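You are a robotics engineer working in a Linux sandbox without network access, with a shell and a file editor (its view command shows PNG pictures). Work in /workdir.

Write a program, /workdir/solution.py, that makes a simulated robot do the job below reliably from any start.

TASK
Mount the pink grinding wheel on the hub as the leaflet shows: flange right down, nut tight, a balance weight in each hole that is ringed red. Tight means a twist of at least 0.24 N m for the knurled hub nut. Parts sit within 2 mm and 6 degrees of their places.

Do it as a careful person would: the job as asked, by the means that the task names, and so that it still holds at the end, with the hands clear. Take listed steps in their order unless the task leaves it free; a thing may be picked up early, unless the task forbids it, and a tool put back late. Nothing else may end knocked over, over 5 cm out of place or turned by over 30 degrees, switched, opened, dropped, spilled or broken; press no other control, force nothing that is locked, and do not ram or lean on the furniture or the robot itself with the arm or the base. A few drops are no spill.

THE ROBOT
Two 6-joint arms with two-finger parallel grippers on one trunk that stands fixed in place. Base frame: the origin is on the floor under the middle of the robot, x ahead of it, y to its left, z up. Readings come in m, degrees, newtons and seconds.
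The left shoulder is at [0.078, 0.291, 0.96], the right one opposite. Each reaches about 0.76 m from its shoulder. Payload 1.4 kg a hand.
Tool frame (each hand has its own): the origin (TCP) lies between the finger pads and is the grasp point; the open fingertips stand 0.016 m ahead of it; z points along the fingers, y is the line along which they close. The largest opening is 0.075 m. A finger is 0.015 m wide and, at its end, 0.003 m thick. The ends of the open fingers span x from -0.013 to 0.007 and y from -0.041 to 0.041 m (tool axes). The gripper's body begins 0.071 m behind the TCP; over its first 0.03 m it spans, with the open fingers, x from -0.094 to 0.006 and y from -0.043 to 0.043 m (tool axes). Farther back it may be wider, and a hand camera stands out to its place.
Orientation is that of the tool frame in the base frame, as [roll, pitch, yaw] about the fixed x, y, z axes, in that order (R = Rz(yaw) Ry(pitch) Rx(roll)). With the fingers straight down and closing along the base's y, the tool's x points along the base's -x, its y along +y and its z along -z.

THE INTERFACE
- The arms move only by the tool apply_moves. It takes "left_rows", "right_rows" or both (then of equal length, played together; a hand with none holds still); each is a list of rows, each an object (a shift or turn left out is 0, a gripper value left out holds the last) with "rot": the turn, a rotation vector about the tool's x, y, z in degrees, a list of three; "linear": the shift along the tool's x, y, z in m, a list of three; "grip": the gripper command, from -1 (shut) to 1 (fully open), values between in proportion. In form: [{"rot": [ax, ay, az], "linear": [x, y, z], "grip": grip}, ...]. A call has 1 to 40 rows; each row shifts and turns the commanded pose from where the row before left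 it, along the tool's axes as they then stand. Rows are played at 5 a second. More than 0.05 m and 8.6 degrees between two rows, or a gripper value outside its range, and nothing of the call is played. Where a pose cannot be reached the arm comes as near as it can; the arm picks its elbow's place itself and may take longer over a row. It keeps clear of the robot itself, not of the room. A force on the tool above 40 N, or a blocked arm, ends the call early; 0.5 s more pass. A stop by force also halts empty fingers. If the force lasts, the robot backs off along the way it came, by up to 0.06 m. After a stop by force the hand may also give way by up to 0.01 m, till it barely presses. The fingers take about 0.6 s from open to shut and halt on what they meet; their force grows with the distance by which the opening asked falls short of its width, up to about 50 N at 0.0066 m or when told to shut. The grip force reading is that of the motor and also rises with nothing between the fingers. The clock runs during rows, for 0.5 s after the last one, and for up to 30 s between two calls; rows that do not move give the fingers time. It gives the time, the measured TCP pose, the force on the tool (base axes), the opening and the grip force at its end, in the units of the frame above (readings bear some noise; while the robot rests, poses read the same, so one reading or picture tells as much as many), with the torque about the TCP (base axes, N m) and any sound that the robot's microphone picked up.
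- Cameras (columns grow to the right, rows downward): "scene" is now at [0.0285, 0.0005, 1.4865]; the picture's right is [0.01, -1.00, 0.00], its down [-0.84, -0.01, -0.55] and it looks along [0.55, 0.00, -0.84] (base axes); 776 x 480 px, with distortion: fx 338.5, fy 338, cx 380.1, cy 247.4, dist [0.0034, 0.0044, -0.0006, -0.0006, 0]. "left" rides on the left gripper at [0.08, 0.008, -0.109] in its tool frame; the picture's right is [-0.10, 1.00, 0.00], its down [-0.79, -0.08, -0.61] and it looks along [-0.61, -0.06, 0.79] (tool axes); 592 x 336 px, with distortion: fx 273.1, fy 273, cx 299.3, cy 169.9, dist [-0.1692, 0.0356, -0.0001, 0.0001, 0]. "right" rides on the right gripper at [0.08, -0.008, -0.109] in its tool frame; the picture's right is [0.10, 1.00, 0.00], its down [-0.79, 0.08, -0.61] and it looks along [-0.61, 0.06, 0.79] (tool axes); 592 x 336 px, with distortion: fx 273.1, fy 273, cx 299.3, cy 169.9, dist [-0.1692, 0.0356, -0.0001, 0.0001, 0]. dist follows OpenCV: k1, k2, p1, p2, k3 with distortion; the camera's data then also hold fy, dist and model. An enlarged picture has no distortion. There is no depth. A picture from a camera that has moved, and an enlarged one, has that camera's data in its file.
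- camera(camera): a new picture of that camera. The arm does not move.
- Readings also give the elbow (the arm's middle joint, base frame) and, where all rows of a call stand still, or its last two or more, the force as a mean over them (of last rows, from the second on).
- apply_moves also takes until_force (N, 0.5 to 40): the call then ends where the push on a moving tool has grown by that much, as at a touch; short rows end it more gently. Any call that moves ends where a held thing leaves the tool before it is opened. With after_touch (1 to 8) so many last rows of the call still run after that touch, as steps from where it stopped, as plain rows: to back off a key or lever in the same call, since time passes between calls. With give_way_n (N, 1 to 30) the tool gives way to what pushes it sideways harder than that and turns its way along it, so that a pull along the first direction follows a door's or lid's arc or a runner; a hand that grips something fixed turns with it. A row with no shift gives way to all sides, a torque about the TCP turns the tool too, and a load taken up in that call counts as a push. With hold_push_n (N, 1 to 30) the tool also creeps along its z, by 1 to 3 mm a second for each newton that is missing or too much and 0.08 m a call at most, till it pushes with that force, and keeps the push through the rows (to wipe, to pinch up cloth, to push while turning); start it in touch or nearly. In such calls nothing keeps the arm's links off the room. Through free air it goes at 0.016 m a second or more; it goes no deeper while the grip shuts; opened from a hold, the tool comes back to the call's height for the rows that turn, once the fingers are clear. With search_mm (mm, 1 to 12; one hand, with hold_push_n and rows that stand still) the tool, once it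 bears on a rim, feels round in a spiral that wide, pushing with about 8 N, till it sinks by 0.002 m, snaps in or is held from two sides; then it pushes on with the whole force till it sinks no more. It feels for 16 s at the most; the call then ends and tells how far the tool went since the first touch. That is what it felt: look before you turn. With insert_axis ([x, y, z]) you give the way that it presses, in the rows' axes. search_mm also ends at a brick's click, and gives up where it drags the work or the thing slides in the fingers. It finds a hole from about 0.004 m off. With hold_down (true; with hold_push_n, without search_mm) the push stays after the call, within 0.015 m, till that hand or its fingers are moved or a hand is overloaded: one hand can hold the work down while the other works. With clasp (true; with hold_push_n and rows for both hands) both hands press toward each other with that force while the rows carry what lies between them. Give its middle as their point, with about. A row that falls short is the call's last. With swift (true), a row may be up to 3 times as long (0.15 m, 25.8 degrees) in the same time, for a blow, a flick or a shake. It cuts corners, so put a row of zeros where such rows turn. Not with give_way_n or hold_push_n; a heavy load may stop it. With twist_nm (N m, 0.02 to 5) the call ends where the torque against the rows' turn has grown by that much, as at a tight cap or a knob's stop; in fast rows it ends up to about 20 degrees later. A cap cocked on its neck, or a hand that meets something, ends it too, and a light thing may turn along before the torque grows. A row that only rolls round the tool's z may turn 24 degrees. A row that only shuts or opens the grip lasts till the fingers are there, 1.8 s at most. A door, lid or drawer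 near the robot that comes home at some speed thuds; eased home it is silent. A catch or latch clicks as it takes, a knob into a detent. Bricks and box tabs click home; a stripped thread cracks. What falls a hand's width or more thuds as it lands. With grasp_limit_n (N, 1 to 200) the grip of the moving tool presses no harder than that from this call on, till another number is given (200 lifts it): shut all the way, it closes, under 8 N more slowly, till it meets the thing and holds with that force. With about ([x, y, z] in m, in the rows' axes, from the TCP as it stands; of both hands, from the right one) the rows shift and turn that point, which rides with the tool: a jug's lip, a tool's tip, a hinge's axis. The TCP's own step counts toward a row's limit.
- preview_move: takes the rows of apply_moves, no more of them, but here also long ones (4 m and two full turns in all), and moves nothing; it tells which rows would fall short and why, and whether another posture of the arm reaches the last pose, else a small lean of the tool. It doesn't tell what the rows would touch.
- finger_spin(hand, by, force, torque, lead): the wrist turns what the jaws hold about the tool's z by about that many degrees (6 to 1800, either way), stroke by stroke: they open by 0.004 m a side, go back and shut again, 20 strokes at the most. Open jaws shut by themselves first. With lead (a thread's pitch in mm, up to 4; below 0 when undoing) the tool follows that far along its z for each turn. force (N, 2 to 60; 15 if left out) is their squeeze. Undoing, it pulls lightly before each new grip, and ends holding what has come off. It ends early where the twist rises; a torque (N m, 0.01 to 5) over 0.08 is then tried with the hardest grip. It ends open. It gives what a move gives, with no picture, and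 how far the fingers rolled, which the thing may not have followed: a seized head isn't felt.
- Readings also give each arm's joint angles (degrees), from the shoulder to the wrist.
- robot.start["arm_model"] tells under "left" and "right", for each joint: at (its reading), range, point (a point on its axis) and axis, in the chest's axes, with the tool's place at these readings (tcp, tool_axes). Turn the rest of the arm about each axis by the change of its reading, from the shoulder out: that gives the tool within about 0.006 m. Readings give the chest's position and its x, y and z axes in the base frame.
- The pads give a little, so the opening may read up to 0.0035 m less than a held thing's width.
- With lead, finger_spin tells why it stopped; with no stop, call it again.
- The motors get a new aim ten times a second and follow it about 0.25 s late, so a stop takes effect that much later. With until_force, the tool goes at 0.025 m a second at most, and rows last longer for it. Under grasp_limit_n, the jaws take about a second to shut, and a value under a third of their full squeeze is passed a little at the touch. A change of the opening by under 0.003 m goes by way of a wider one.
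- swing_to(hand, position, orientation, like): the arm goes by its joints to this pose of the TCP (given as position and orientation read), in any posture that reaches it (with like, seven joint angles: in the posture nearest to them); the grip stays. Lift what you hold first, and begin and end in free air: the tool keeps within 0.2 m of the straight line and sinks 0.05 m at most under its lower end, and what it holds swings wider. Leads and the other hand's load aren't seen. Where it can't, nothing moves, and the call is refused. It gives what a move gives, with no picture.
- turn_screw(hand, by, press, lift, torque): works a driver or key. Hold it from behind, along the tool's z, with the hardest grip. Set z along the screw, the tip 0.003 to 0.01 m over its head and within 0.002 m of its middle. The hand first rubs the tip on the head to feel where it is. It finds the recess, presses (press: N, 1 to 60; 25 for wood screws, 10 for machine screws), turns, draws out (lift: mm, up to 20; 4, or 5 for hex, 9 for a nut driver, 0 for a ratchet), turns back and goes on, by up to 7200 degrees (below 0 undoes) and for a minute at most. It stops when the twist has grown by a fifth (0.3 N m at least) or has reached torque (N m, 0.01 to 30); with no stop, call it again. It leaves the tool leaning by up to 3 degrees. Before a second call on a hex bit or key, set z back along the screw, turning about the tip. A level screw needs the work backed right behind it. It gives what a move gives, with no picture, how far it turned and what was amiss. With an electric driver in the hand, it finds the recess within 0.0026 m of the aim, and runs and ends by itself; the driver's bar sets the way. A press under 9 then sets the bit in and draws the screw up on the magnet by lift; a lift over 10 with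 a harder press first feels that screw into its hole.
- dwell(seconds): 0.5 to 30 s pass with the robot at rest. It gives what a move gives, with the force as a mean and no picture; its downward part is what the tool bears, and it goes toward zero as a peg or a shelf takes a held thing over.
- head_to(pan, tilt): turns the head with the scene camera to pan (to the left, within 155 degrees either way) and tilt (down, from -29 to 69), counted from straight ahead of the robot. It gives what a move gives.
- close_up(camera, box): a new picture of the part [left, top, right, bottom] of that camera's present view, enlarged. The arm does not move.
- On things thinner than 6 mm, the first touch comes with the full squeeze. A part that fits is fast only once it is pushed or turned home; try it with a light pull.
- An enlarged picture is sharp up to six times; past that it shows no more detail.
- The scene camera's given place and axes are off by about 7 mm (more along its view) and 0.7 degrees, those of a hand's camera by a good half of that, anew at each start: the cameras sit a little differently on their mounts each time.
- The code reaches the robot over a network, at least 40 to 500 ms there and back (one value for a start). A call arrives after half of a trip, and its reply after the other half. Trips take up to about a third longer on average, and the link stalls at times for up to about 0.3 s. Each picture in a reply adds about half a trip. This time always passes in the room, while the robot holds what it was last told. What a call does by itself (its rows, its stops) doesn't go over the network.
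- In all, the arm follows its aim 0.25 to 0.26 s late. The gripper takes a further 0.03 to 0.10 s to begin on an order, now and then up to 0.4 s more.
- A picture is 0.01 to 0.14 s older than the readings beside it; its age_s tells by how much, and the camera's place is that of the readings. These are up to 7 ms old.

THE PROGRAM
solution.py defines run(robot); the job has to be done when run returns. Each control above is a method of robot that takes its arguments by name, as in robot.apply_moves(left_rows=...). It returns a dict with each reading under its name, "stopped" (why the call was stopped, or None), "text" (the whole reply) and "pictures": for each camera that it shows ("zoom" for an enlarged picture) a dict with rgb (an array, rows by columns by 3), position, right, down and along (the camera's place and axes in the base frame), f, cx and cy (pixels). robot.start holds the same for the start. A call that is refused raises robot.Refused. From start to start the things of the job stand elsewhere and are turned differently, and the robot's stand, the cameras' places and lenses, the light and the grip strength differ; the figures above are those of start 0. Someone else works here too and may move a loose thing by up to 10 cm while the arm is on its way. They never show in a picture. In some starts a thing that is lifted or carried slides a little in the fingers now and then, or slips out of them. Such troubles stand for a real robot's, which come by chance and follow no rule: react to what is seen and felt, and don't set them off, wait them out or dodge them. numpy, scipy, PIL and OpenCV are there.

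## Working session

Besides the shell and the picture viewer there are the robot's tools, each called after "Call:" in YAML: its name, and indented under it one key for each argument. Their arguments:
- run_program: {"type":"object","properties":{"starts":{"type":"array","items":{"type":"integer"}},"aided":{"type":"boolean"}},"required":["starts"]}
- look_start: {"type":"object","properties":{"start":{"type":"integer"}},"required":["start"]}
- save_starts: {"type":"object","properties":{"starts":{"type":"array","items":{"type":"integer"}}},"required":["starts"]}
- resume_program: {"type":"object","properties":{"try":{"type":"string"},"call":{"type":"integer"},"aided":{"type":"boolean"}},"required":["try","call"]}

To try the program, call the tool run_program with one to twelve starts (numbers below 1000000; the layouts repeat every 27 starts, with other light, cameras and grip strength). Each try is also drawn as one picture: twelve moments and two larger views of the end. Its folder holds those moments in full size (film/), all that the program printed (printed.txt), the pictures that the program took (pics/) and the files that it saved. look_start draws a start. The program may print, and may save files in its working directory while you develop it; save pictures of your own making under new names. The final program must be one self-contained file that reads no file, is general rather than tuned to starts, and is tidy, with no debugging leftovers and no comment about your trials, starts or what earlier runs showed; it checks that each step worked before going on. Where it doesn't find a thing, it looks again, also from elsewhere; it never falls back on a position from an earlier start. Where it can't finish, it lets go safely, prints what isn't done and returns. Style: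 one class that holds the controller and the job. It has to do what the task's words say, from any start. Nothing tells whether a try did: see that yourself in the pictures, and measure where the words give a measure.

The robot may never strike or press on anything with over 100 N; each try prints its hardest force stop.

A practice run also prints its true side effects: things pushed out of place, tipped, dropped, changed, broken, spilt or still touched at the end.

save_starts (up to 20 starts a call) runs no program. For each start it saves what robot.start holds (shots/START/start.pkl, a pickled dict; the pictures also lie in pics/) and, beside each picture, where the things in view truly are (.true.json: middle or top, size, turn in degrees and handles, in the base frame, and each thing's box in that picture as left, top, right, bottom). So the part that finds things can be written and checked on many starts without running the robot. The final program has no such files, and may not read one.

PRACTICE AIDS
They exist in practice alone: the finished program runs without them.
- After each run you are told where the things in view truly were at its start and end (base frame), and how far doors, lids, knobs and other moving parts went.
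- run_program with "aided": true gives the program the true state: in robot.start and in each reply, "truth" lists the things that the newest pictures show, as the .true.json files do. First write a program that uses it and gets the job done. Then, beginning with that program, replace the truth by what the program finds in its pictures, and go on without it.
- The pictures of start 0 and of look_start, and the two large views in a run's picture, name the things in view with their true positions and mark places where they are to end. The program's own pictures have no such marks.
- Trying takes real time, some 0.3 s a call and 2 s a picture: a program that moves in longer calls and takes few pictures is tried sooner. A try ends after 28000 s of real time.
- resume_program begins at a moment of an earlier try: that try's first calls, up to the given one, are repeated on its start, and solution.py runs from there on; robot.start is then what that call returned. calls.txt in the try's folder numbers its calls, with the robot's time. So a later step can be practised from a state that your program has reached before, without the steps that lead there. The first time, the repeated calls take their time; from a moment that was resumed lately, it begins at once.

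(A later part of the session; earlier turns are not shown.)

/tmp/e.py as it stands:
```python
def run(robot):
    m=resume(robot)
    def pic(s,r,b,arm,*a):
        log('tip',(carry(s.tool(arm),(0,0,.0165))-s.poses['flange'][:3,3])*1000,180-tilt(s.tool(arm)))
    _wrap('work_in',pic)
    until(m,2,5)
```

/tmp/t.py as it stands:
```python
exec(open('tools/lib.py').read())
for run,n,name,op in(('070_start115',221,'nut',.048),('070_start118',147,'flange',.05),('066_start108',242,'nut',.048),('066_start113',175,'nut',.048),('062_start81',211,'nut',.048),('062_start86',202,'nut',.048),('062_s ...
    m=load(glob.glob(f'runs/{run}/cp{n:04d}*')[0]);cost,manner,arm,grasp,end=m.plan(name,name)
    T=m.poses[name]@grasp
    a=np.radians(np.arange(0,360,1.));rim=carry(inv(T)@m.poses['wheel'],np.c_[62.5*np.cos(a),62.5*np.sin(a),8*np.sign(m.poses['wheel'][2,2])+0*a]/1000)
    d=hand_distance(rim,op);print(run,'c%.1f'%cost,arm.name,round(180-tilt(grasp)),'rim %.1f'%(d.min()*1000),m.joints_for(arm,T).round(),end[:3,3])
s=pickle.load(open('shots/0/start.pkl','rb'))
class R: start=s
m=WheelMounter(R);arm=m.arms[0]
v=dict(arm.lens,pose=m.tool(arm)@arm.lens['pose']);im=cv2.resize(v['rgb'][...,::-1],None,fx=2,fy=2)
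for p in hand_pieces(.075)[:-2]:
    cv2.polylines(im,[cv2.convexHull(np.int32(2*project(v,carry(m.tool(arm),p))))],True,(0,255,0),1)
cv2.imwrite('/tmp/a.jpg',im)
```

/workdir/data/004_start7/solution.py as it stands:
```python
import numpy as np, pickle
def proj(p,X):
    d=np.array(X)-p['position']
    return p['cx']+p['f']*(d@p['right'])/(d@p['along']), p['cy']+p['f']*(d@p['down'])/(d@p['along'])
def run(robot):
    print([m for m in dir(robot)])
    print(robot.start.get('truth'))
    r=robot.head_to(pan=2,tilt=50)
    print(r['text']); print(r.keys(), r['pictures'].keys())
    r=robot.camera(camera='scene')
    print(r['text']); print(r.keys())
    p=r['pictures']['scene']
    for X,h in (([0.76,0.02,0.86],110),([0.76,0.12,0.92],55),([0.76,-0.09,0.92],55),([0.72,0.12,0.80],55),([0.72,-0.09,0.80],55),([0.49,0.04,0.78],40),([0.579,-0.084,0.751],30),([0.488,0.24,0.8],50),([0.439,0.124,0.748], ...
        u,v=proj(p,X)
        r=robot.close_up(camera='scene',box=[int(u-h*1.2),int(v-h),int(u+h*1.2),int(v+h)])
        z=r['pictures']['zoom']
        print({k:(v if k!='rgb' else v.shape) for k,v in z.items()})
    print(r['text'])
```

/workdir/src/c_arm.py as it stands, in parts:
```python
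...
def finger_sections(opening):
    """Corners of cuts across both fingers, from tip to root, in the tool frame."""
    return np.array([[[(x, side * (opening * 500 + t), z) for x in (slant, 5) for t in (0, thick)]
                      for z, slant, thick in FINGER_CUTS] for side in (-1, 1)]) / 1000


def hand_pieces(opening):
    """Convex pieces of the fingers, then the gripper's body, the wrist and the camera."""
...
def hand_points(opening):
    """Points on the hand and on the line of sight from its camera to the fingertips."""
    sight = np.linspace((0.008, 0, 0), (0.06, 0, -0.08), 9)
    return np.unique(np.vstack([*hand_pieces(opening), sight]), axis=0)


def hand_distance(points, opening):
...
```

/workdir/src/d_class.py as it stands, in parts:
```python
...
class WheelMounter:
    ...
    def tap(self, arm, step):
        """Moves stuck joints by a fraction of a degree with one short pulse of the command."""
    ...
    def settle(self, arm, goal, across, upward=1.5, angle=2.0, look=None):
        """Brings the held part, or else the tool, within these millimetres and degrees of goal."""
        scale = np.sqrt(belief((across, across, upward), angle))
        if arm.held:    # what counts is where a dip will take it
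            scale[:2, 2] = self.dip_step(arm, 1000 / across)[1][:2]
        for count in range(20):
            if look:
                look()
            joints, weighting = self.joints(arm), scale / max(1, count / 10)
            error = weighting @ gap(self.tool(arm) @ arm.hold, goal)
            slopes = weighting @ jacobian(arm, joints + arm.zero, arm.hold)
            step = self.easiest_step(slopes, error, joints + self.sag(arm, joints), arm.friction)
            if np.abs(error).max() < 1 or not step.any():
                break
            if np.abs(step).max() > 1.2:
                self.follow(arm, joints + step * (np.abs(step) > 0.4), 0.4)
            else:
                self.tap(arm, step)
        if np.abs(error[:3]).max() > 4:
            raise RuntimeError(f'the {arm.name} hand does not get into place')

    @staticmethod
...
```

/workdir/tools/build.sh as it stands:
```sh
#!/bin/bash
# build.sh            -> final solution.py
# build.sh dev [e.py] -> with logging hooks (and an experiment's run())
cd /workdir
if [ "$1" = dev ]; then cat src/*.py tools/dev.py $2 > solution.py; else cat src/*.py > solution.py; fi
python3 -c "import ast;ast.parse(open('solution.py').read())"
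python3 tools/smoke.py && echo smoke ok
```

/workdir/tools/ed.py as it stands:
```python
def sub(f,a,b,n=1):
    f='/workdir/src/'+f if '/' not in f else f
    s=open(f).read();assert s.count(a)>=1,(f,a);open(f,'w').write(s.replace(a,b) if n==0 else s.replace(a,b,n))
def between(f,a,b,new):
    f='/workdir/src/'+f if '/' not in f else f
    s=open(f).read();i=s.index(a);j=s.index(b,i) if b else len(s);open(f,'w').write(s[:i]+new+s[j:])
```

View /tmp/a.jpg

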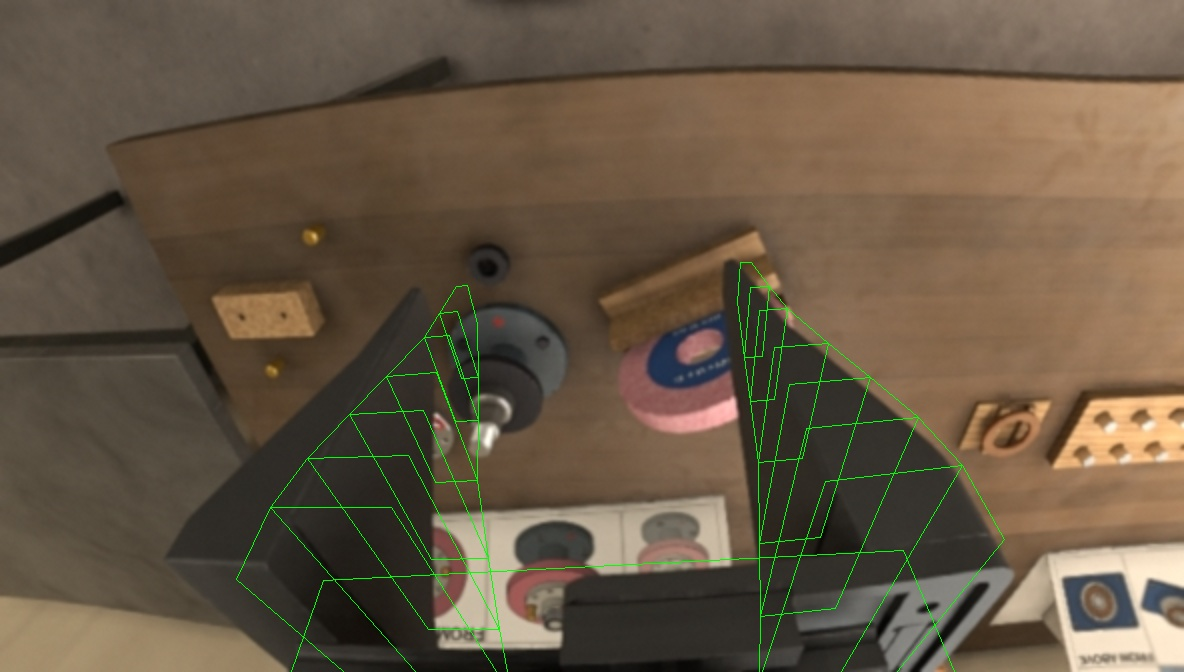

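```bash
cd /workdir && python3 - <<'E'
exec(open('tools/ed.py').read())
sub('src/c_arm.py','''    sight = np.linspace((0.008, 0, 0), (0.06, 0, -0.08), 9)
    return np.unique(np.vstack([*hand_pieces(opening), sight]), axis=0)''','''    sight = np.linspace((0.008, 0, 0), (0.06, 0, -0.08), 9)
    slants = finger_sections(opening)[:, 2:-1, :2]
    between = (slants[:, 1:] + slants[:, :-1]).reshape(-1, 3) / 2
    return np.unique(np.vstack([*hand_pieces(opening), between, sight]), axis=0)''')
sub('src/d_class.py','''        for count in range(20):
            if look:''','''        learnt = arm.bias.copy(), arm.friction.copy(), arm.kick.copy()
        for count in range(20):
            if look:''')
sub('src/d_class.py','''                self.tap(arm, step)
        if np.abs(error[:3])''','''                self.tap(arm, step)
        else:    # a hand that rests on something tells nothing about its joints
            arm.bias, arm.friction, arm.kick = learnt
        if np.abs(error[:3])''')
E
sed -i '/^s=pickle/,$d' /tmp/t.py; python3 /tmp/t.py; grep -h ' fit flange' runs/070_start137/log.txt | cut -c1-150 | tail -50
```

```text
070_start115 c5.2 left 35 rim 8.2 [-23.  31. 127. -15.   7.   2.] [0.5  0.04 0.83]
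070_start118 c11.4 right 20 rim 13.1 [16. 58. 65. 39. 11. 23.] [ 0.36 -0.15  0.72]
066_start108 c1.9 left 35 rim 10.9 [-42.  34. 118.  -3. -22. -28.] [0.5  0.05 0.83]
066_start113 c4.7 right 35 rim 5.6 [ 36.  42. 106.  -1.  -1.  -1.] [0.51 0.06 0.84]
062_start81 c2.2 left 35 rim 10.7 [-42.  35. 118.  -4. -22. -27.] [0.51 0.05 0.83]
062_start86 c2.8 right 35 rim 9.4 [ 35.  42. 106.  -1.  -6.  -8.] [0.51 0.04 0.84]
062_start88 c4.1 left 35 rim 10.7 [-22.  31. 127. -14.  12.  11.] [0.49 0.05 0.84]
065_start91 c11.8 right 20 rim 12.8 [16. 58. 66. 39. 12. 24.] [0.35 0.03 0.74]
[289 t342.8]   fit flange q 0.21 d [ 31.2 -11.3 -10.8  -0.2  -1.7  25.7] at [674.8 682.3 723.4] tilt 1.7
[290 t342.8]   fit flange q 0.22 d [ -2.6 -34.5 -10.9   2.2  -0.5  26.3] at [640.9 705.  723.3] tilt 2.3
[291 t342.8]   fit flange q 0.17 d [ -5.4 -10.2  15.4   0.1   0.1  25.4] at [473.6 255.  749.7] tilt 0.2
[292 t342.8]   fit flange q 0.21 d [-15.9 -11.  -11.4   0.1  -2.   24.7] at [674.9 682.6 722.8] tilt 2.0
[293 t342.8]   fit flange q 0.24 d [  5.7  16.3 -45.5   0.9   0.4  37.1] at [462.2 184.8 688.7] tilt 1.0
[298 t353.7]   fit flange q 0.28 d [-6.5 -9.5 13.8  0.1 -0.4 -1.4] at [797.4 167.7 748. ] tilt 0.4
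[299 t353.7]   fit flange q 0.30 d [-45.7 -12.7  36.3  -1.4  -1.4  14.2] at [735.3 298.5 770.6] tilt 1.9
[300 t353.7]   fit flange q 0.44 d [-18.3   9.3  43.3  -4.2  -1.2   3.4] at [800.9 299.4 777.5] tilt 4.3
[301 t353.7]   fit flange q 0.43 d [-18.9  -0.8  43.8  -4.2  -1.5   3. ] at [800.4 299.4 778.1] tilt 4.5
[302 t353.7]   fit flange q 0.32 d [-10.8 -45.7   2.6   6.9  -1.3  11.4] at [ 467.9 -475.9  736.9] tilt 7.0
[306 t361.3]   fit flange q 0.10 d [-44.5 -26.6   9.    0.3   0.1  16.6] at [ 554.  -251.   743.2] tilt 0.3
[307 t361.3]   fit flange q 0.22 d [-22.5   9.8   4.1   1.1   0.2  33.8] at [432.8 173.5 738.3] tilt 1.1
[312 t369.1]   fit flange q 0.19 d [ 25.5 -34.8  -7.9  -0.    0.1  26.3] at [513.4 115.6 726.3] tilt 0.1
[313 t369.1]   fit flange q 0.21 d [ 31.2  -1.3 -15.   -0.2   1.3  10.1] at [839.7 222.5 719.3] tilt 1.4
[314 t369.1]   fit flange q 0.40 d [-10.9  10.1  -8.5  -0.7  -1.2  28.5] at [647.6 600.  725.8] tilt 1.4
[315 t369.1]   fit flange q 0.13 d [15.4  8.8 28.2 -0.3 -0.1 37.8] at [504.  239.8 762.5] tilt 0.3
[323 t380.1]   fit flange q 0.44 d [-26.5  -5.    6.   -0.1   0.3  -2.2] at [520.6  96.5 837.9] tilt 0.8
[324 t380.1]   fit flange q 0.13 d [ 42.8  32.9 -12.7  -0.9   0.8   9.5] at [ 489.4 -103.   721.5] tilt 1.2
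[325 t380.1]   fit flange q 0.11 d [12.7 28.8 43.1 -0.5 -0.6  4.3] at [ 452.5 -131.4  777.4] tilt 0.8
[326 t380.1]   fit flange q 0.09 d [-24.  -15.5 -15.8   0.3  -0.1  -1.2] at [ 535.4 -195.2  718.4] tilt 0.3
[327 t380.1]   fit flange q 0.10 d [43.2 22.5 -0.2  0.2 -0.7  9.5] at [ 495.3 -140.3  734.1] tilt 0.7
[328 t380.1]   fit flange q 0.14 d [27.6 22.4 -5.2  0.4  0.4 23.2] at [ 485.1 -120.5  729. ] tilt 0.5
[333 t380.1]   fit flange q 0.20 d [  5.6 -35.9  18.1  -0.3  -0.8  -1.3] at [649.2 657.7 752.4] tilt 0.9
[334 t380.1]   fit flange q 0.22 d [ -4.  -35.9  -9.3   2.2  -0.5  26.2] at [639.6 703.6 724.9] tilt 2.3
[335 t380.1]   fit flange q 0.17 d [-3.6 -9.2 13.  -0.5 -0.1 24.5] at [475.3 256.  747.2] tilt 0.5
[336 t380.1]   fit flange q 0.23 d [-14.7  -9.6 -12.8   0.1  -2.2  24.8] at [676.2 683.9 721.5] tilt 2.1
[337 t380.1]   fit flange q 0.20 d [  6.2  45.3 -26.5   0.    2.4  -2.4] at [648.1 828.5 707.7] tilt 2.4
[342 t391.2]   fit flange q 0.26 d [-14.3  -3.5  18.5   1.6   1.2  35.6] at [789.6 173.5 752.8] tilt 2.0
[343 t391.2]   fit flange q 0.28 d [-33.2 -15.3  24.2  -0.5   0.3  26.1] at [747.9 296.3 758.5] tilt 0.6
[344 t391.2]   fit flange q 0.46 d [-18.3   5.1  43.6  -3.9  -1.7   3.1] at [800.8 299.7 777.9] tilt 4.3
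[352 t402.3]   fit flange q 0.44 d [-26.4  -5.    5.9  -0.1   0.3  -2.2] at [520.6  96.5 837.8] tilt 0.7
[353 t402.3]   fit flange q 0.15 d [34.9 35.2  1.6 -0.2  1.6 35.3] at [ 480.2 -101.8  735.9] tilt 1.6
[354 t402.3]   fit flange q 0.14 d [24.5 38.3 -1.3 -1.2  1.9 34.8] at [ 482.1 -102.2  733. ] tilt 2.2
[355 t402.3]   fit flange q 0.10 d [ 44.7  16.9 -11.3  -0.1   0.6   9.6] at [ 488.6 -145.   722.9] tilt 0.6
[356 t402.3]   fit flange q 0.09 d [-18.7 -19.2 -27.6  -0.2  -0.3   0.4] at [ 543.9 -199.2  706.6] tilt 0.3
[357 t402.3]   fit flange q 0.09 d [ 13.8 -25.9   4.2   0.9  -0.5  24.1] at [ 563.8 -226.3  738.4] tilt 1.0
[362 t402.3]   fit flange q 0.22 d [ 30.8 -11.8 -10.4  -1.2  -1.3  24.2] at [674.4 681.8 723.9] tilt 1.7
[363 t402.3]   fit flange q 0.23 d [ -3.8 -34.3  -9.9   2.5  -0.1  25.8] at [639.8 703.9 724.4] tilt 2.5
[364 t402.3]   fit flange q 0.22 d [-15.1 -10.2 -12.2  -0.9  -1.8  25.4] at [675.8 683.4 722.1] tilt 2.0
[365 t402.3]   fit flange q 0.19 d [-4.6 -9.7 14.1 -0.8  0.3 24.6] at [474.3 255.4 748.4] tilt 0.9
[366 t402.3]   fit flange q 0.21 d [  8.2  48.1 -28.7  -0.6   2.1  -2.1] at [650.1 831.3 705.5] tilt 2.2
[371 t413.5]   fit flange q 0.25 d [-13.2  -3.7  20.1   1.3  -2.3   4.1] at [790.5 173.3 754.4] tilt 2.6
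[372 t413.5]   fit flange q 0.30 d [ 20.6 -11.6   2.5  -1.2  -0.8  25.4] at [801.7 299.6 736.7] tilt 1.4
[373 t413.5]   fit flange q 0.45 d [-18.1   4.4  43.2  -4.   -0.4  18.8] at [800.2 299.8 777.5] tilt 4.0
[381 t424.8]   fit flange q 0.43 d [-26.4  -5.    5.9  -0.1   0.3  -2.2] at [520.6  96.5 837.9] tilt 0.8
[382 t424.8]   fit flange q 0.14 d [28.9 36.8 -1.4 -1.2  1.6 34.2] at [ 482.3 -102.1  732.9] tilt 2.0
[383 t424.8]   fit flange q 0.10 d [14.3 28.3 38.6  0.6 -0.7  3.7] at [ 455.5 -132.1  772.8] tilt 0.9
[384 t424.8]   fit flange q 0.14 d [43.4 32.9 -5.  -1.7  1.1  8.7] at [ 484.6 -102.5  729.2] tilt 2.1
[385 t424.8]   fit flange q 0.08 d [ -8.  -23.7 -45.4  -0.1   0.   -1.4] at [ 553.  -203.6  688.9] tilt 0.1
[386 t424.8]   fit flange q 0.10 d [43.   9.   1.8  0.8 -0.3 36.8] at [ 470.8 -138.2  736. ] tilt 0.8
```

```bash
cd /workdir && awk 'length>100' src/* && tools/build.sh dev && cp -r src backup/src_071
```

```text
smoke ok
```

Call:
run_program:
  starts: [125,126,127,128,129,130,131,132,133,134,135,136]

```text
start 125: the program ran to its end; ended at 1088 s after 793 calls; force stops 0; side effects: none; picture: runs/071_start125/film.png
truly, at the start (base frame, m): pink grinding wheel middle [0.568, 0.292, 0.814], turned -99.0 degrees; wheel flange middle [0.611, 0.071, 0.751], turned 52.0 degrees; balance weight middle [0.36, -0.04, 0.751], turned 88.0 degrees; balance weight middle [0.392, -0.061, 0.751], turned -75.0 degrees; knurled hub nut middle [0.501, -0.038, 0.748], turned -153.0 degrees; small beech block middle [0.442, -0.06, 0.751], turned -90.0 degrees; wheel cradle middle [0.568, 0.292, 0.762], turned -99.0 degrees
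truly, at the end (base frame, m): pink grinding wheel middle [0.502, 0.15, 0.81], turned -87.0 degrees; wheel flange middle [0.502, 0.15, 0.829], turned -90.0 degrees; balance weight middle [0.524, 0.128, 0.832], turned 126.0 degrees; balance weight middle [0.502, 0.18, 0.832], turned -143.0 degrees; knurled hub nut middle [0.502, 0.15, 0.848], turned -122.0 degrees
The nut took a twist of 0.65 N m.
Done: wheel, flange, nut and both weights are mounted.

start 126: the program ran to its end; ended at 794 s after 562 calls; force stops 0; side effects: none; picture: runs/071_start126/film.png
truly, at the start (base frame, m): pink grinding wheel middle [0.524, 0.221, 0.814], turned -59.0 degrees; wheel flange middle [0.61, -0.131, 0.751], turned -90.0 degrees; balance weight middle [0.421, -0.092, 0.751], turned -9.0 degrees; balance weight middle [0.398, -0.206, 0.751], turned -166.0 degrees; knurled hub nut middle [0.401, -0.013, 0.748], turned 166.0 degrees; small beech block middle [0.442, -0.16, 0.751], turned -90.0 degrees; wheel cradle middle [0.524, 0.221, 0.762], turned -59.0 degrees
truly, at the end (base frame, m): pink grinding wheel middle [0.502, 0.05, 0.81], turned -59.0 degrees; wheel flange middle [0.502, 0.05, 0.829], turned -89.0 degrees; balance weight middle [0.501, 0.081, 0.832], turned -24.0 degrees; balance weight middle [0.524, 0.029, 0.832], turned -119.0 degrees; knurled hub nut middle [0.502, 0.05, 0.848], turned -172.0 degrees
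The nut took a twist of 0.93 N m.
Done: wheel, flange, nut and both weights are mounted.

start 127: the program ran to its end; ended at 869 s after 533 calls; force stops 0; side effects: none; picture: runs/071_start127/film.png
truly, at the start (base frame, m): pink grinding wheel middle [0.52, 0.285, 0.814], turned -95.0 degrees; wheel flange middle [0.539, 0.006, 0.751], turned -152.0 degrees; balance weight middle [0.32, -0.058, 0.751], turned 33.0 degrees; balance weight middle [0.44, -0.074, 0.751], turned 21.0 degrees; knurled hub nut middle [0.291, 0.145, 0.748], turned 133.0 degrees; wheel cradle middle [0.52, 0.285, 0.762], turned -95.0 degrees; small beech block middle [0.392, -0.06, 0.751], turned -90.0 degrees
truly, at the end (base frame, m): pink grinding wheel middle [0.452, 0.15, 0.81], turned 123.0 degrees; wheel flange middle [0.452, 0.15, 0.829], turned -90.0 degrees; balance weight middle [0.474, 0.129, 0.832], turned 10.0 degrees; balance weight middle [0.452, 0.181, 0.832], turned -47.0 degrees; knurled hub nut middle [0.452, 0.15, 0.848], turned 177.0 degrees
The nut took a twist of 0.75 N m.
Done: wheel, flange, nut and both weights are mounted.

start 128: the program ran to its end; ended at 867 s after 515 calls; force stops 0; side effects: none; picture: runs/071_start128/film.png
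truly, at the start (base frame, m): pink grinding wheel middle [0.405, 0.193, 0.814], turned -98.0 degrees; wheel flange middle [0.537, -0.095, 0.751], turned 130.0 degrees; balance weight middle [0.442, -0.084, 0.751], turned 130.0 degrees; balance weight middle [0.343, -0.153, 0.751], turned 61.0 degrees; knurled hub nut middle [0.37, 0.028, 0.748], turned 177.0 degrees; wheel cradle middle [0.405, 0.193, 0.762], turned -98.0 degrees; small beech block middle [0.442, -0.16, 0.751], turned -90.0 degrees
truly, at the end (base frame, m): pink grinding wheel middle [0.502, 0.05, 0.81], turned -81.0 degrees; wheel flange middle [0.502, 0.05, 0.829], turned -91.0 degrees; balance weight middle [0.502, 0.081, 0.832], turned 104.0 degrees; balance weight middle [0.524, 0.028, 0.832], turned 68.0 degrees; knurled hub nut middle [0.502, 0.05, 0.848], turned 159.0 degrees
The nut took a twist of 0.41 N m.
Done: wheel, flange, nut and both weights are mounted.

start 129: the program ran to its end; ended at 1160 s after 675 calls; force stops 0; side effects: none; picture: runs/071_start129/film.png
truly, at the start (base frame, m): pink grinding wheel middle [0.461, 0.319, 0.814], turned -98.0 degrees; wheel flange middle [0.63, 0.003, 0.751], turned 175.0 degrees; balance weight middle [0.471, -0.022, 0.766], turned -85.0 degrees; balance weight middle [0.533, -0.187, 0.751], turned -96.0 degrees; knurled hub nut middle [0.407, -0.018, 0.748], turned -31.0 degrees; small beech block middle [0.473, -0.044, 0.751], turned -85.0 degrees; wheel cradle middle [0.461, 0.319, 0.762], turned -98.0 degrees
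truly, at the end (base frame, m): pink grinding wheel middle [0.502, 0.1, 0.81], turned 107.0 degrees; wheel flange middle [0.502, 0.1, 0.829], turned -90.0 degrees; balance weight middle [0.502, 0.131, 0.832], turned -138.0 degrees; balance weight middle [0.524, 0.078, 0.832], turned -48.0 degrees; knurled hub nut middle [0.502, 0.1, 0.848], turned -42.0 degrees; wheel cradle middle [0.461, 0.319, 0.762], turned -97.0 degrees
The nut took a twist of 0.45 N m.
Done: wheel, flange, nut and both weights are mounted.

start 130: the program ran to its end; ended at 885 s after 558 calls; force stops 0; side effects: none; picture: runs/071_start130/film.png
truly, at the start (base frame, m): pink grinding wheel middle [0.526, 0.368, 0.814], turned -71.0 degrees; wheel flange middle [0.561, 0.007, 0.751], turned -85.0 degrees; balance weight middle [0.354, -0.057, 0.751], turned 1.0 degrees; balance weight middle [0.354, -0.091, 0.751], turned -35.0 degrees; knurled hub nut middle [0.375, 0.169, 0.748], turned 138.0 degrees; small beech block middle [0.442, -0.06, 0.751], turned -90.0 degrees; wheel cradle middle [0.526, 0.368, 0.762], turned -71.0 degrees
truly, at the end (base frame, m): pink grinding wheel middle [0.502, 0.15, 0.81], turned 3.0 degrees; wheel flange middle [0.502, 0.15, 0.829], turned -90.0 degrees; balance weight middle [0.524, 0.128, 0.832], turned 39.0 degrees; balance weight middle [0.502, 0.181, 0.832], turned -67.0 degrees; knurled hub nut middle [0.502, 0.15, 0.848], turned 102.0 degrees
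While mounting the wheel: the wheel slipped out of the fingers.
While mounting the nut: the nut slipped out of the fingers.
The nut took a twist of 0.52 N m.
Done: wheel, flange, nut and both weights are mounted.

start 131: the program ran to its end; ended at 862 s after 618 calls; force stops 0; side effects: none; picture: runs/071_start131/film.png
truly, at the start (base frame, m): pink grinding wheel middle [0.419, 0.337, 0.814], turned -73.0 degrees; wheel flange middle [0.574, 0.03, 0.751], turned 23.0 degrees; balance weight middle [0.347, 0.013, 0.751], turned 155.0 degrees; balance weight middle [0.448, -0.102, 0.751], turned -112.0 degrees; knurled hub nut middle [0.299, 0.194, 0.748], turned 128.0 degrees; small beech block middle [0.392, -0.06, 0.751], turned -90.0 degrees; wheel cradle middle [0.419, 0.337, 0.762], turned -73.0 degrees
truly, at the end (base frame, m): pink grinding wheel middle [0.452, 0.15, 0.81], turned -71.0 degrees; wheel flange middle [0.452, 0.15, 0.829], turned -90.0 degrees; balance weight middle [0.474, 0.128, 0.832], turned 177.0 degrees; balance weight middle [0.452, 0.181, 0.832], turned -157.0 degrees; knurled hub nut middle [0.452, 0.15, 0.848], turned 96.0 degrees; wheel cradle middle [0.419, 0.337, 0.762], turned -73.0 degrees
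The nut took a twist of 0.53 N m.
Done: wheel, flange, nut and both weights are mounted.

start 132: the program ran to its end; ended at 1039 s after 616 calls; force stops 0; side effects: none; picture: runs/071_start132/film.png
truly, at the start (base frame, m): pink grinding wheel middle [0.482, 0.25, 0.814], turned -128.0 degrees; wheel flange middle [0.61, -0.052, 0.751], turned 63.0 degrees; balance weight middle [0.394, -0.102, 0.751], turned -173.0 degrees; balance weight middle [0.431, -0.206, 0.751], turned 54.0 degrees; knurled hub nut middle [0.437, -0.024, 0.748], turned -134.0 degrees; small beech block middle [0.492, -0.11, 0.751], turned -90.0 degrees; wheel cradle middle [0.482, 0.25, 0.762], turned -128.0 degrees
truly, at the end (base frame, m): pink grinding wheel middle [0.552, 0.1, 0.81], turned -152.0 degrees; wheel flange middle [0.552, 0.1, 0.829], turned -90.0 degrees; balance weight middle [0.552, 0.131, 0.832], turned 157.0 degrees; balance weight middle [0.574, 0.079, 0.832], turned 100.0 degrees; knurled hub nut middle [0.552, 0.1, 0.848], turned -136.0 degrees
The nut took a twist of 0.51 N m.
Done: wheel, flange, nut and both weights are mounted.

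start 133: the program ran to its end; ended at 764 s after 545 calls; force stops 0; side effects: none; picture: runs/071_start133/film.png
truly, at the start (base frame, m): pink grinding wheel middle [0.519, 0.188, 0.814], turned -109.0 degrees; wheel flange middle [0.601, -0.052, 0.751], turned -85.0 degrees; balance weight middle [0.382, -0.121, 0.751], turned 51.0 degrees; balance weight middle [0.501, -0.189, 0.751], turned 75.0 degrees; knurled hub nut middle [0.447, -0.056, 0.748], turned -43.0 degrees; wheel cradle middle [0.519, 0.188, 0.762], turned -109.0 degrees; small beech block middle [0.442, -0.16, 0.751], turned -90.0 degrees
truly, at the end (base frame, m): pink grinding wheel middle [0.502, 0.05, 0.81], turned -146.0 degrees; wheel flange middle [0.502, 0.05, 0.829], turned -90.0 degrees; balance weight middle [0.502, 0.081, 0.832], turned 21.0 degrees; balance weight middle [0.524, 0.028, 0.832], turned 97.0 degrees; knurled hub nut middle [0.502, 0.05, 0.848], turned -82.0 degrees
The nut took a twist of 0.49 N m.
Done: wheel, flange, nut and both weights are mounted.

start 134: the program ran to its end; ended at 994 s after 549 calls; force stops 0; side effects: none; picture: runs/071_start134/film.png
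truly, at the start (base frame, m): pink grinding wheel middle [0.412, 0.234, 0.814], turned -100.0 degrees; wheel flange middle [0.606, -0.024, 0.751], turned -9.0 degrees; balance weight middle [0.456, -0.044, 0.751], turned 53.0 degrees; balance weight middle [0.404, -0.109, 0.751], turned -25.0 degrees; knurled hub nut middle [0.421, 0.035, 0.748], turned 109.0 degrees; wheel cradle middle [0.412, 0.234, 0.762], turned -100.0 degrees; small beech block middle [0.492, -0.11, 0.751], turned -90.0 degrees
truly, at the end (base frame, m): pink grinding wheel middle [0.552, 0.1, 0.81], turned 142.0 degrees; wheel flange middle [0.552, 0.1, 0.829], turned -91.0 degrees; balance weight middle [0.553, 0.131, 0.832], turned 16.0 degrees; balance weight middle [0.573, 0.078, 0.832], turned 1.0 degrees; knurled hub nut middle [0.552, 0.1, 0.848], turned 93.0 degrees
The nut took a twist of 0.51 N m.
Done: wheel, flange, nut and both weights are mounted.

start 135: the program ran to its end; ended at 958 s after 616 calls; force stops 0; side effects: none; picture: runs/071_start135/film.png
truly, at the start (base frame, m): pink grinding wheel middle [0.454, 0.209, 0.814], turned -65.0 degrees; wheel flange middle [0.591, -0.06, 0.751], turned 71.0 degrees; balance weight middle [0.373, -0.084, 0.751], turned -16.0 degrees; balance weight middle [0.503, -0.178, 0.751], turned -109.0 degrees; knurled hub nut middle [0.41, 0.051, 0.748], turned -154.0 degrees; small beech block middle [0.442, -0.16, 0.751], turned -90.0 degrees; wheel cradle middle [0.454, 0.209, 0.762], turned -65.0 degrees
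truly, at the end (base frame, m): pink grinding wheel middle [0.502, 0.05, 0.81], turned -72.0 degrees; wheel flange middle [0.502, 0.05, 0.829], turned -90.0 degrees; balance weight middle [0.502, 0.081, 0.832], turned -49.0 degrees; balance weight middle [0.524, 0.028, 0.832], turned -93.0 degrees; knurled hub nut middle [0.502, 0.05, 0.848], turned -180.0 degrees
The nut took a twist of 0.59 N m.
Done: wheel, flange, nut and both weights are mounted.

start 136: the program ran to its end; ended at 879 s after 568 calls; force stops 0; side effects: none; picture: runs/071_start136/film.png
truly, at the start (base frame, m): pink grinding wheel middle [0.529, 0.329, 0.814], turned -122.0 degrees; wheel flange middle [0.65, -0.072, 0.751], turned 147.0 degrees; balance weight middle [0.439, -0.05, 0.751], turned -106.0 degrees; balance weight middle [0.398, -0.09, 0.751], turned -165.0 degrees; knurled hub nut middle [0.415, 0.093, 0.748], turned -73.0 degrees; small beech block middle [0.492, -0.06, 0.751], turned -90.0 degrees; wheel cradle middle [0.529, 0.329, 0.762], turned -122.0 degrees
truly, at the end (base frame, m): pink grinding wheel middle [0.552, 0.15, 0.81], turned -154.0 degrees; wheel flange middle [0.552, 0.15, 0.829], turned -89.0 degrees; balance weight middle [0.551, 0.18, 0.832], turned -158.0 degrees; balance weight middle [0.574, 0.129, 0.832], turned -82.0 degrees; knurled hub nut middle [0.552, 0.15, 0.848], turned -66.0 degrees
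While mounting the flange: the flange slipped out of the fingers.
The nut took a twist of 0.45 N m.
Done: wheel, flange, nut and both weights are mounted.
```

```bash
cd /workdir && python3 tools/sm.py 071 | grep -E '^==|!!|s40|stopped|s[5-9][0-9]' | cut -c1-200
```

```text
== 071_start125 <wh .20 1.6 -22.8> 
== 071_start126 <wh .23 -0.4 -23.0> 
== 071_start127 <wh .15 -0.8 -25.3> 
== 071_start128 <wh .16 3.9 -17.4> 
== 071_start129 <wh .20 0.3 -24.8> 
== 071_start130 <wh .17 0.5 -25.4> 
  #35 wh l90 c5.3: s3 | (#47 'stopped in row 8 (left hand): the held thing left the tool; the command) 
  #48 !! the wheel slipped out of the fingers. <wh .17 0.5 -25.2> 
  #220 nu l20 c2.0: s1 s3 (#232 'stopped in row 9 (left hand): the held thing left the tool; the command) 
  #233 !! the nut slipped out of the fingers. <fl .74 -0.4 1.3> <nu .41 -0.2 -5.8> 
== 071_start131 <wh .17 0.4 -25.1> 
  #35 wh l90 c11.1: s1 | s51 d s61 d (#171 "left hand out of reach, approached as far as the arm can: row 9 (row 9:) W W W W R <wh .81 0.4 6.8> s1 s5 W <wh .80 0.2 0.6> 
== 071_start132 <wh .17 -2.3 -18.3> 
== 071_start133 <wh .21 0.3 -24.3> 
== 071_start134 <wh .20 -2.6 -18.0> 
== 071_start135 <wh .20 -0.5 -22.9> 
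== 071_start136 <wh .19 -2.2 -18.4> 
  #136 fl l20 c1.0: s3 s5 (#152 'stopped in row 11 (left hand): the held thing left the tool; the comman) 
  #153 !! the flange slipped out of the fingers. <fl .33 0.3 -8.4> 
```

View /workdir/runs/071_start130/film.png

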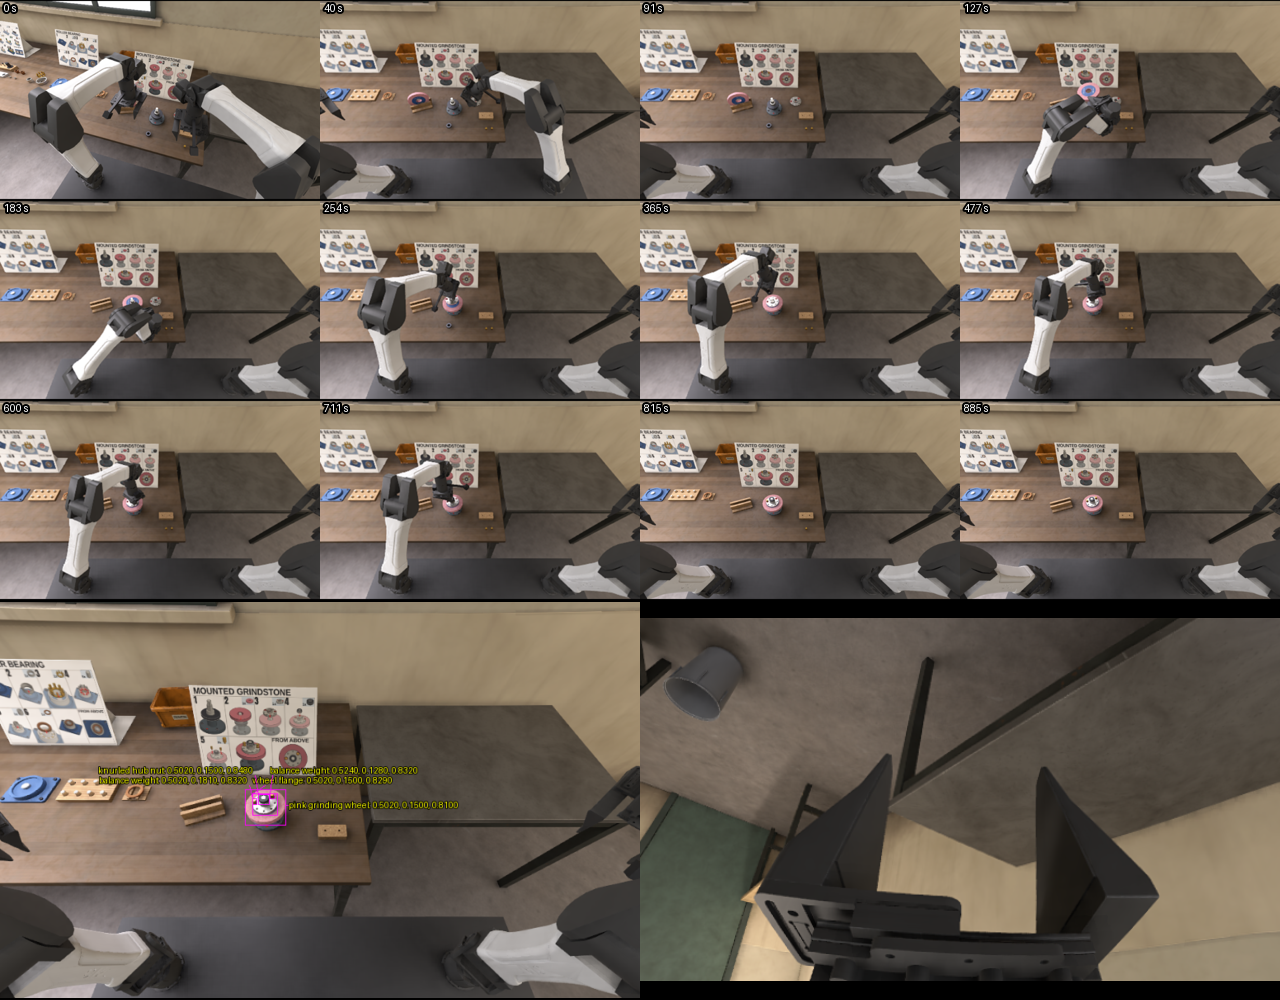

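Call:
run_program:
  starts: [138,139,140,141,142,143,144,145,146,147,148,149]

```text
start 138: the program ran to its end; ended at 906 s after 634 calls; force stops 0; side effects: none; picture: runs/072_start138/film.png
truly, at the start (base frame, m): pink grinding wheel middle [0.438, 0.369, 0.814], turned -112.0 degrees; wheel flange middle [0.492, -0.018, 0.751], turned -120.0 degrees; balance weight middle [0.405, 0.004, 0.751], turned 131.0 degrees; balance weight middle [0.475, -0.126, 0.751], turned 36.0 degrees; knurled hub nut middle [0.267, 0.153, 0.748], turned -83.0 degrees; wheel cradle middle [0.438, 0.369, 0.762], turned -112.0 degrees; small beech block middle [0.392, -0.06, 0.751], turned -90.0 degrees; leaflet middle [0.669, 0.239, 0.873], turned -91.0 degrees
truly, at the end (base frame, m): pink grinding wheel middle [0.452, 0.15, 0.81], turned 118.0 degrees; wheel flange middle [0.452, 0.15, 0.829], turned -89.0 degrees; balance weight middle [0.474, 0.129, 0.832], turned -138.0 degrees; balance weight middle [0.451, 0.181, 0.832], turned 6.0 degrees; knurled hub nut middle [0.452, 0.15, 0.848], turned -72.0 degrees; wheel cradle middle [0.439, 0.369, 0.762], turned -112.0 degrees
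The nut took a twist of 0.44 N m.
Done: wheel, flange, nut and both weights are mounted.

start 139: the program ran to its end; ended at 996 s after 610 calls; force stops 0; side effects: none; picture: runs/072_start139/film.png
truly, at the start (base frame, m): pink grinding wheel middle [0.414, 0.164, 0.814], turned -63.0 degrees; wheel flange middle [0.55, -0.066, 0.751], turned -21.0 degrees; balance weight middle [0.386, -0.036, 0.751], turned 40.0 degrees; balance weight middle [0.376, -0.179, 0.751], turned -165.0 degrees; knurled hub nut middle [0.362, 0.021, 0.748], turned -31.0 degrees; small beech block middle [0.442, -0.16, 0.751], turned -90.0 degrees; wheel cradle middle [0.414, 0.164, 0.762], turned -63.0 degrees
truly, at the end (base frame, m): pink grinding wheel middle [0.502, 0.05, 0.81], turned -72.0 degrees; wheel flange middle [0.502, 0.05, 0.829], turned -90.0 degrees; balance weight middle [0.502, 0.081, 0.832], turned 1.0 degrees; balance weight middle [0.523, 0.028, 0.832], turned -114.0 degrees; knurled hub nut middle [0.502, 0.05, 0.848], turned -16.0 degrees
The nut took a twist of 0.59 N m.
Done: wheel, flange, nut and both weights are mounted.

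start 140: the program ran to its end; ended at 973 s after 540 calls; force stops 0; side effects: none; picture: runs/072_start140/film.png
truly, at the start (base frame, m): pink grinding wheel middle [0.605, 0.16, 0.814], turned -73.0 degrees; wheel flange middle [0.539, -0.114, 0.751], turned -28.0 degrees; balance weight middle [0.371, -0.088, 0.751], turned 144.0 degrees; balance weight middle [0.373, -0.127, 0.751], turned -151.0 degrees; knurled hub nut middle [0.44, -0.014, 0.748], turned -127.0 degrees; small beech block middle [0.442, -0.16, 0.751], turned -90.0 degrees; wheel cradle middle [0.605, 0.16, 0.762], turned -73.0 degrees
truly, at the end (base frame, m): pink grinding wheel middle [0.502, 0.05, 0.81], turned -25.0 degrees; wheel flange middle [0.502, 0.05, 0.829], turned -89.0 degrees; balance weight middle [0.501, 0.081, 0.832], turned 114.0 degrees; balance weight middle [0.524, 0.029, 0.832], turned -119.0 degrees; knurled hub nut middle [0.502, 0.05, 0.848], turned 131.0 degrees
While mounting the nut: the nut is not where it was.
The nut took a twist of 0.50 N m.
Done: wheel, flange, nut and both weights are mounted.

start 141: the program ran to its end; ended at 808 s after 517 calls; force stops 0; side effects: none; picture: runs/072_start141/film.png
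truly, at the start (base frame, m): pink grinding wheel middle [0.538, 0.259, 0.814], turned -76.0 degrees; wheel flange middle [0.597, -0.054, 0.751], turned -71.0 degrees; balance weight middle [0.434, -0.084, 0.751], turned -133.0 degrees; balance weight middle [0.518, -0.189, 0.751], turned -72.0 degrees; knurled hub nut middle [0.375, 0.043, 0.748], turned -162.0 degrees; small beech block middle [0.442, -0.16, 0.751], turned -90.0 degrees; wheel cradle middle [0.538, 0.259, 0.762], turned -76.0 degrees
truly, at the end (base frame, m): pink grinding wheel middle [0.502, 0.05, 0.81], turned 66.0 degrees; wheel flange middle [0.502, 0.05, 0.829], turned -90.0 degrees; balance weight middle [0.502, 0.081, 0.832], turned -156.0 degrees; balance weight middle [0.524, 0.028, 0.832], turned -41.0 degrees; knurled hub nut middle [0.502, 0.05, 0.848], turned 160.0 degrees
The nut took a twist of 0.45 N m.
Done: wheel, flange, nut and both weights are mounted.

start 142: the program ran to its end; ended at 921 s after 663 calls; force stops 0; side effects: none; picture: runs/072_start142/film.png
truly, at the start (base frame, m): pink grinding wheel middle [0.488, 0.24, 0.814], turned -64.0 degrees; wheel flange middle [0.579, -0.084, 0.751], turned -170.0 degrees; balance weight middle [0.385, -0.164, 0.751], turned 35.0 degrees; balance weight middle [0.457, -0.226, 0.751], turned 114.0 degrees; knurled hub nut middle [0.439, 0.123, 0.748], turned -27.0 degrees; small beech block middle [0.442, -0.16, 0.751], turned -90.0 degrees; wheel cradle middle [0.488, 0.24, 0.762], turned -64.0 degrees; bronze cage cover middle [0.602, 0.525, 0.757], turned -90.0 degrees; ribbed beech block middle [0.602, 0.525, 0.747], turned -90.0 degrees; steel roller middle [0.588, 0.624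, 0.761], turned -90.0 degrees
truly, at the end (base frame, m): pink grinding wheel middle [0.502, 0.05, 0.81], turned -66.0 degrees; wheel flange middle [0.502, 0.05, 0.829], turned -90.0 degrees; balance weight middle [0.502, 0.081, 0.832], turned 4.0 degrees; balance weight middle [0.524, 0.028, 0.832], turned 92.0 degrees; knurled hub nut middle [0.502, 0.05, 0.848], turned -13.0 degrees
The nut took a twist of 0.61 N m.
Done: wheel, flange, nut and both weights are mounted.

start 143: the program ran to its end; ended at 862 s after 615 calls; force stops 0; side effects: none; picture: runs/072_start143/film.png
truly, at the start (base frame, m): pink grinding wheel middle [0.508, 0.186, 0.814], turned -109.0 degrees; wheel flange middle [0.615, -0.057, 0.751], turned 117.0 degrees; balance weight middle [0.415, -0.136, 0.751], turned -158.0 degrees; balance weight middle [0.518, -0.234, 0.751], turned 179.0 degrees; knurled hub nut middle [0.475, -0.122, 0.748], turned 109.0 degrees; small beech block middle [0.442, -0.21, 0.751], turned -90.0 degrees; wheel cradle middle [0.508, 0.186, 0.762], turned -109.0 degrees
truly, at the end (base frame, m): pink grinding wheel middle [0.502, 0.0, 0.81], turned -149.0 degrees; wheel flange middle [0.502, 0.0, 0.829], turned -89.0 degrees; balance weight middle [0.502, 0.03, 0.832], turned 179.0 degrees; balance weight middle [0.524, -0.021, 0.832], turned -149.0 degrees; knurled hub nut middle [0.502, 0.0, 0.848], turned 106.0 degrees
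The nut took a twist of 0.46 N m.
Done: wheel, flange, nut and both weights are mounted.

start 144: the program ran to its end; ended at 927 s after 647 calls; force stops 0; side effects: none; picture: runs/072_start144/film.png
truly, at the start (base frame, m): pink grinding wheel middle [0.529, 0.245, 0.814], turned -116.0 degrees; wheel flange middle [0.596, -0.147, 0.751], turned 77.0 degrees; balance weight middle [0.36, -0.128, 0.751], turned 48.0 degrees; balance weight middle [0.382, -0.191, 0.751], turned -119.0 degrees; knurled hub nut middle [0.454, -0.071, 0.748], turned -172.0 degrees; small beech block middle [0.442, -0.16, 0.751], turned -90.0 degrees; wheel cradle middle [0.529, 0.245, 0.762], turned -116.0 degrees
truly, at the end (base frame, m): pink grinding wheel middle [0.502, 0.05, 0.81], turned 129.0 degrees; wheel flange middle [0.502, 0.05, 0.829], turned -90.0 degrees; balance weight middle [0.502, 0.081, 0.832], turned 17.0 degrees; balance weight middle [0.523, 0.028, 0.832], turned 74.0 degrees; knurled hub nut middle [0.502, 0.05, 0.848], turned 154.0 degrees
While mounting the flange: the flange slipped out of the fingers.
The nut took a twist of 0.46 N m.
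While mounting the second weight: the second weight is not where it was.
Done: wheel, flange, nut and both weights are mounted.

start 145: the program ran to its end; ended at 1065 s after 545 calls; force stops 0; side effects: none; picture: runs/072_start145/film.png
truly, at the start (base frame, m): pink grinding wheel middle [0.549, 0.112, 0.814], turned -50.0 degrees; wheel flange middle [0.56, -0.177, 0.751], turned 122.0 degrees; balance weight middle [0.451, -0.181, 0.751], turned -179.0 degrees; balance weight middle [0.504, -0.302, 0.751], turned -17.0 degrees; knurled hub nut middle [0.352, -0.051, 0.748], turned 42.0 degrees; wheel cradle middle [0.549, 0.112, 0.762], turned -50.0 degrees; small beech block middle [0.442, -0.26, 0.751], turned -90.0 degrees
truly, at the end (base frame, m): pink grinding wheel middle [0.502, -0.05, 0.81], turned -58.0 degrees; wheel flange middle [0.502, -0.05, 0.829], turned -90.0 degrees; balance weight middle [0.502, -0.02, 0.832], turned 166.0 degrees; balance weight middle [0.524, -0.071, 0.832], turned 23.0 degrees; knurled hub nut middle [0.502, -0.05, 0.848], turned 2.0 degrees
While mounting the flange: the flange is not where it was.
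The nut took a twist of 0.51 N m.
Done: wheel, flange, nut and both weights are mounted.

start 146: the program ran to its end; ended at 851 s after 530 calls; force stops 0; side effects: none; picture: runs/072_start146/film.png
truly, at the start (base frame, m): pink grinding wheel middle [0.539, 0.359, 0.814], turned -54.0 degrees; wheel flange middle [0.559, 0.076, 0.751], turned -132.0 degrees; balance weight middle [0.311, -0.031, 0.751], turned 158.0 degrees; balance weight middle [0.323, -0.108, 0.751], turned 103.0 degrees; knurled hub nut middle [0.388, 0.025, 0.748], turned -146.0 degrees; small beech block middle [0.392, -0.06, 0.751], turned -90.0 degrees; wheel cradle middle [0.539, 0.359, 0.762], turned -54.0 degrees
truly, at the end (base frame, m): pink grinding wheel middle [0.452, 0.15, 0.81], turned -41.0 degrees; wheel flange middle [0.452, 0.15, 0.829], turned -91.0 degrees; balance weight middle [0.474, 0.128, 0.832], turned 136.0 degrees; balance weight middle [0.453, 0.181, 0.832], turned 73.0 degrees; knurled hub nut middle [0.452, 0.15, 0.848], turned -131.0 degrees
While mounting the flange: the flange is not where it was.
The nut took a twist of 0.40 N m.
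Done: wheel, flange, nut and both weights are mounted.

start 147: the program ran to its end; ended at 944 s after 500 calls; force stops 0; side effects: none; picture: runs/072_start147/film.png
truly, at the start (base frame, m): pink grinding wheel middle [0.561, 0.197, 0.814], turned -106.0 degrees; wheel flange middle [0.542, -0.151, 0.751], turned 163.0 degrees; balance weight middle [0.336, -0.059, 0.751], turned 176.0 degrees; balance weight middle [0.42, -0.224, 0.751], turned 115.0 degrees; knurled hub nut middle [0.329, -0.037, 0.748], turned -75.0 degrees; small beech block middle [0.442, -0.16, 0.751], turned -90.0 degrees; wheel cradle middle [0.561, 0.197, 0.762], turned -106.0 degrees
truly, at the end (base frame, m): pink grinding wheel middle [0.502, 0.05, 0.81], turned -156.0 degrees; wheel flange middle [0.502, 0.05, 0.829], turned -90.0 degrees; balance weight middle [0.502, 0.081, 0.832], turned 147.0 degrees; balance weight middle [0.524, 0.029, 0.832], turned 116.0 degrees; knurled hub nut middle [0.502, 0.05, 0.848], turned -80.0 degrees
The nut took a twist of 0.40 N m.
Done: wheel, flange, nut and both weights are mounted.

start 148: the program ran to its end; ended at 759 s after 444 calls; force stops 0; side effects: none; picture: runs/072_start148/film.png
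truly, at the start (base frame, m): pink grinding wheel middle [0.416, 0.332, 0.814], turned -117.0 degrees; wheel flange middle [0.554, -0.006, 0.751], turned -45.0 degrees; balance weight middle [0.299, 0.0, 0.751], turned 98.0 degrees; balance weight middle [0.327, -0.109, 0.751], turned -15.0 degrees; knurled hub nut middle [0.302, 0.065, 0.748], turned -109.0 degrees; small beech block middle [0.392, -0.06, 0.751], turned -90.0 degrees; wheel cradle middle [0.416, 0.332, 0.762], turned -117.0 degrees
truly, at the end (base frame, m): pink grinding wheel middle [0.452, 0.15, 0.81], turned 124.0 degrees; wheel flange middle [0.452, 0.15, 0.829], turned -91.0 degrees; balance weight middle [0.474, 0.128, 0.832], turned 68.0 degrees; balance weight middle [0.453, 0.18, 0.832], turned -45.0 degrees; knurled hub nut middle [0.452, 0.15, 0.848], turned -175.0 degrees; wheel cradle middle [0.416, 0.332, 0.762], turned -117.0 degrees
While mounting the wheel: the wheel does not show in the fingers.
The nut took a twist of 0.43 N m.
Done: wheel, flange, nut and both weights are mounted.

start 149: the program ran to its end; ended at 1076 s after 562 calls; force stops 0; side effects: none; picture: runs/072_start149/film.png
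truly, at the start (base frame, m): pink grinding wheel middle [0.381, 0.17, 0.814], turned -108.0 degrees; wheel flange middle [0.627, -0.083, 0.751], turned -137.0 degrees; balance weight middle [0.367, -0.113, 0.751], turned -31.0 degrees; balance weight middle [0.373, -0.233, 0.751], turned -139.0 degrees; knurled hub nut middle [0.411, -0.061, 0.748], turned -4.0 degrees; wheel cradle middle [0.381, 0.17, 0.762], turned -108.0 degrees; small beech block middle [0.442, -0.21, 0.751], turned -90.0 degrees
truly, at the end (base frame, m): pink grinding wheel middle [0.502, 0.0, 0.81], turned 123.0 degrees; wheel flange middle [0.502, 0.0, 0.829], turned -90.0 degrees; balance weight middle [0.502, 0.031, 0.832], turned -62.0 degrees; balance weight middle [0.524, -0.021, 0.832], turned -75.0 degrees; knurled hub nut middle [0.502, 0.0, 0.848], turned 0.0 degrees
The nut took a twist of 0.39 N m.
Done: wheel, flange, nut and both weights are mounted.
```

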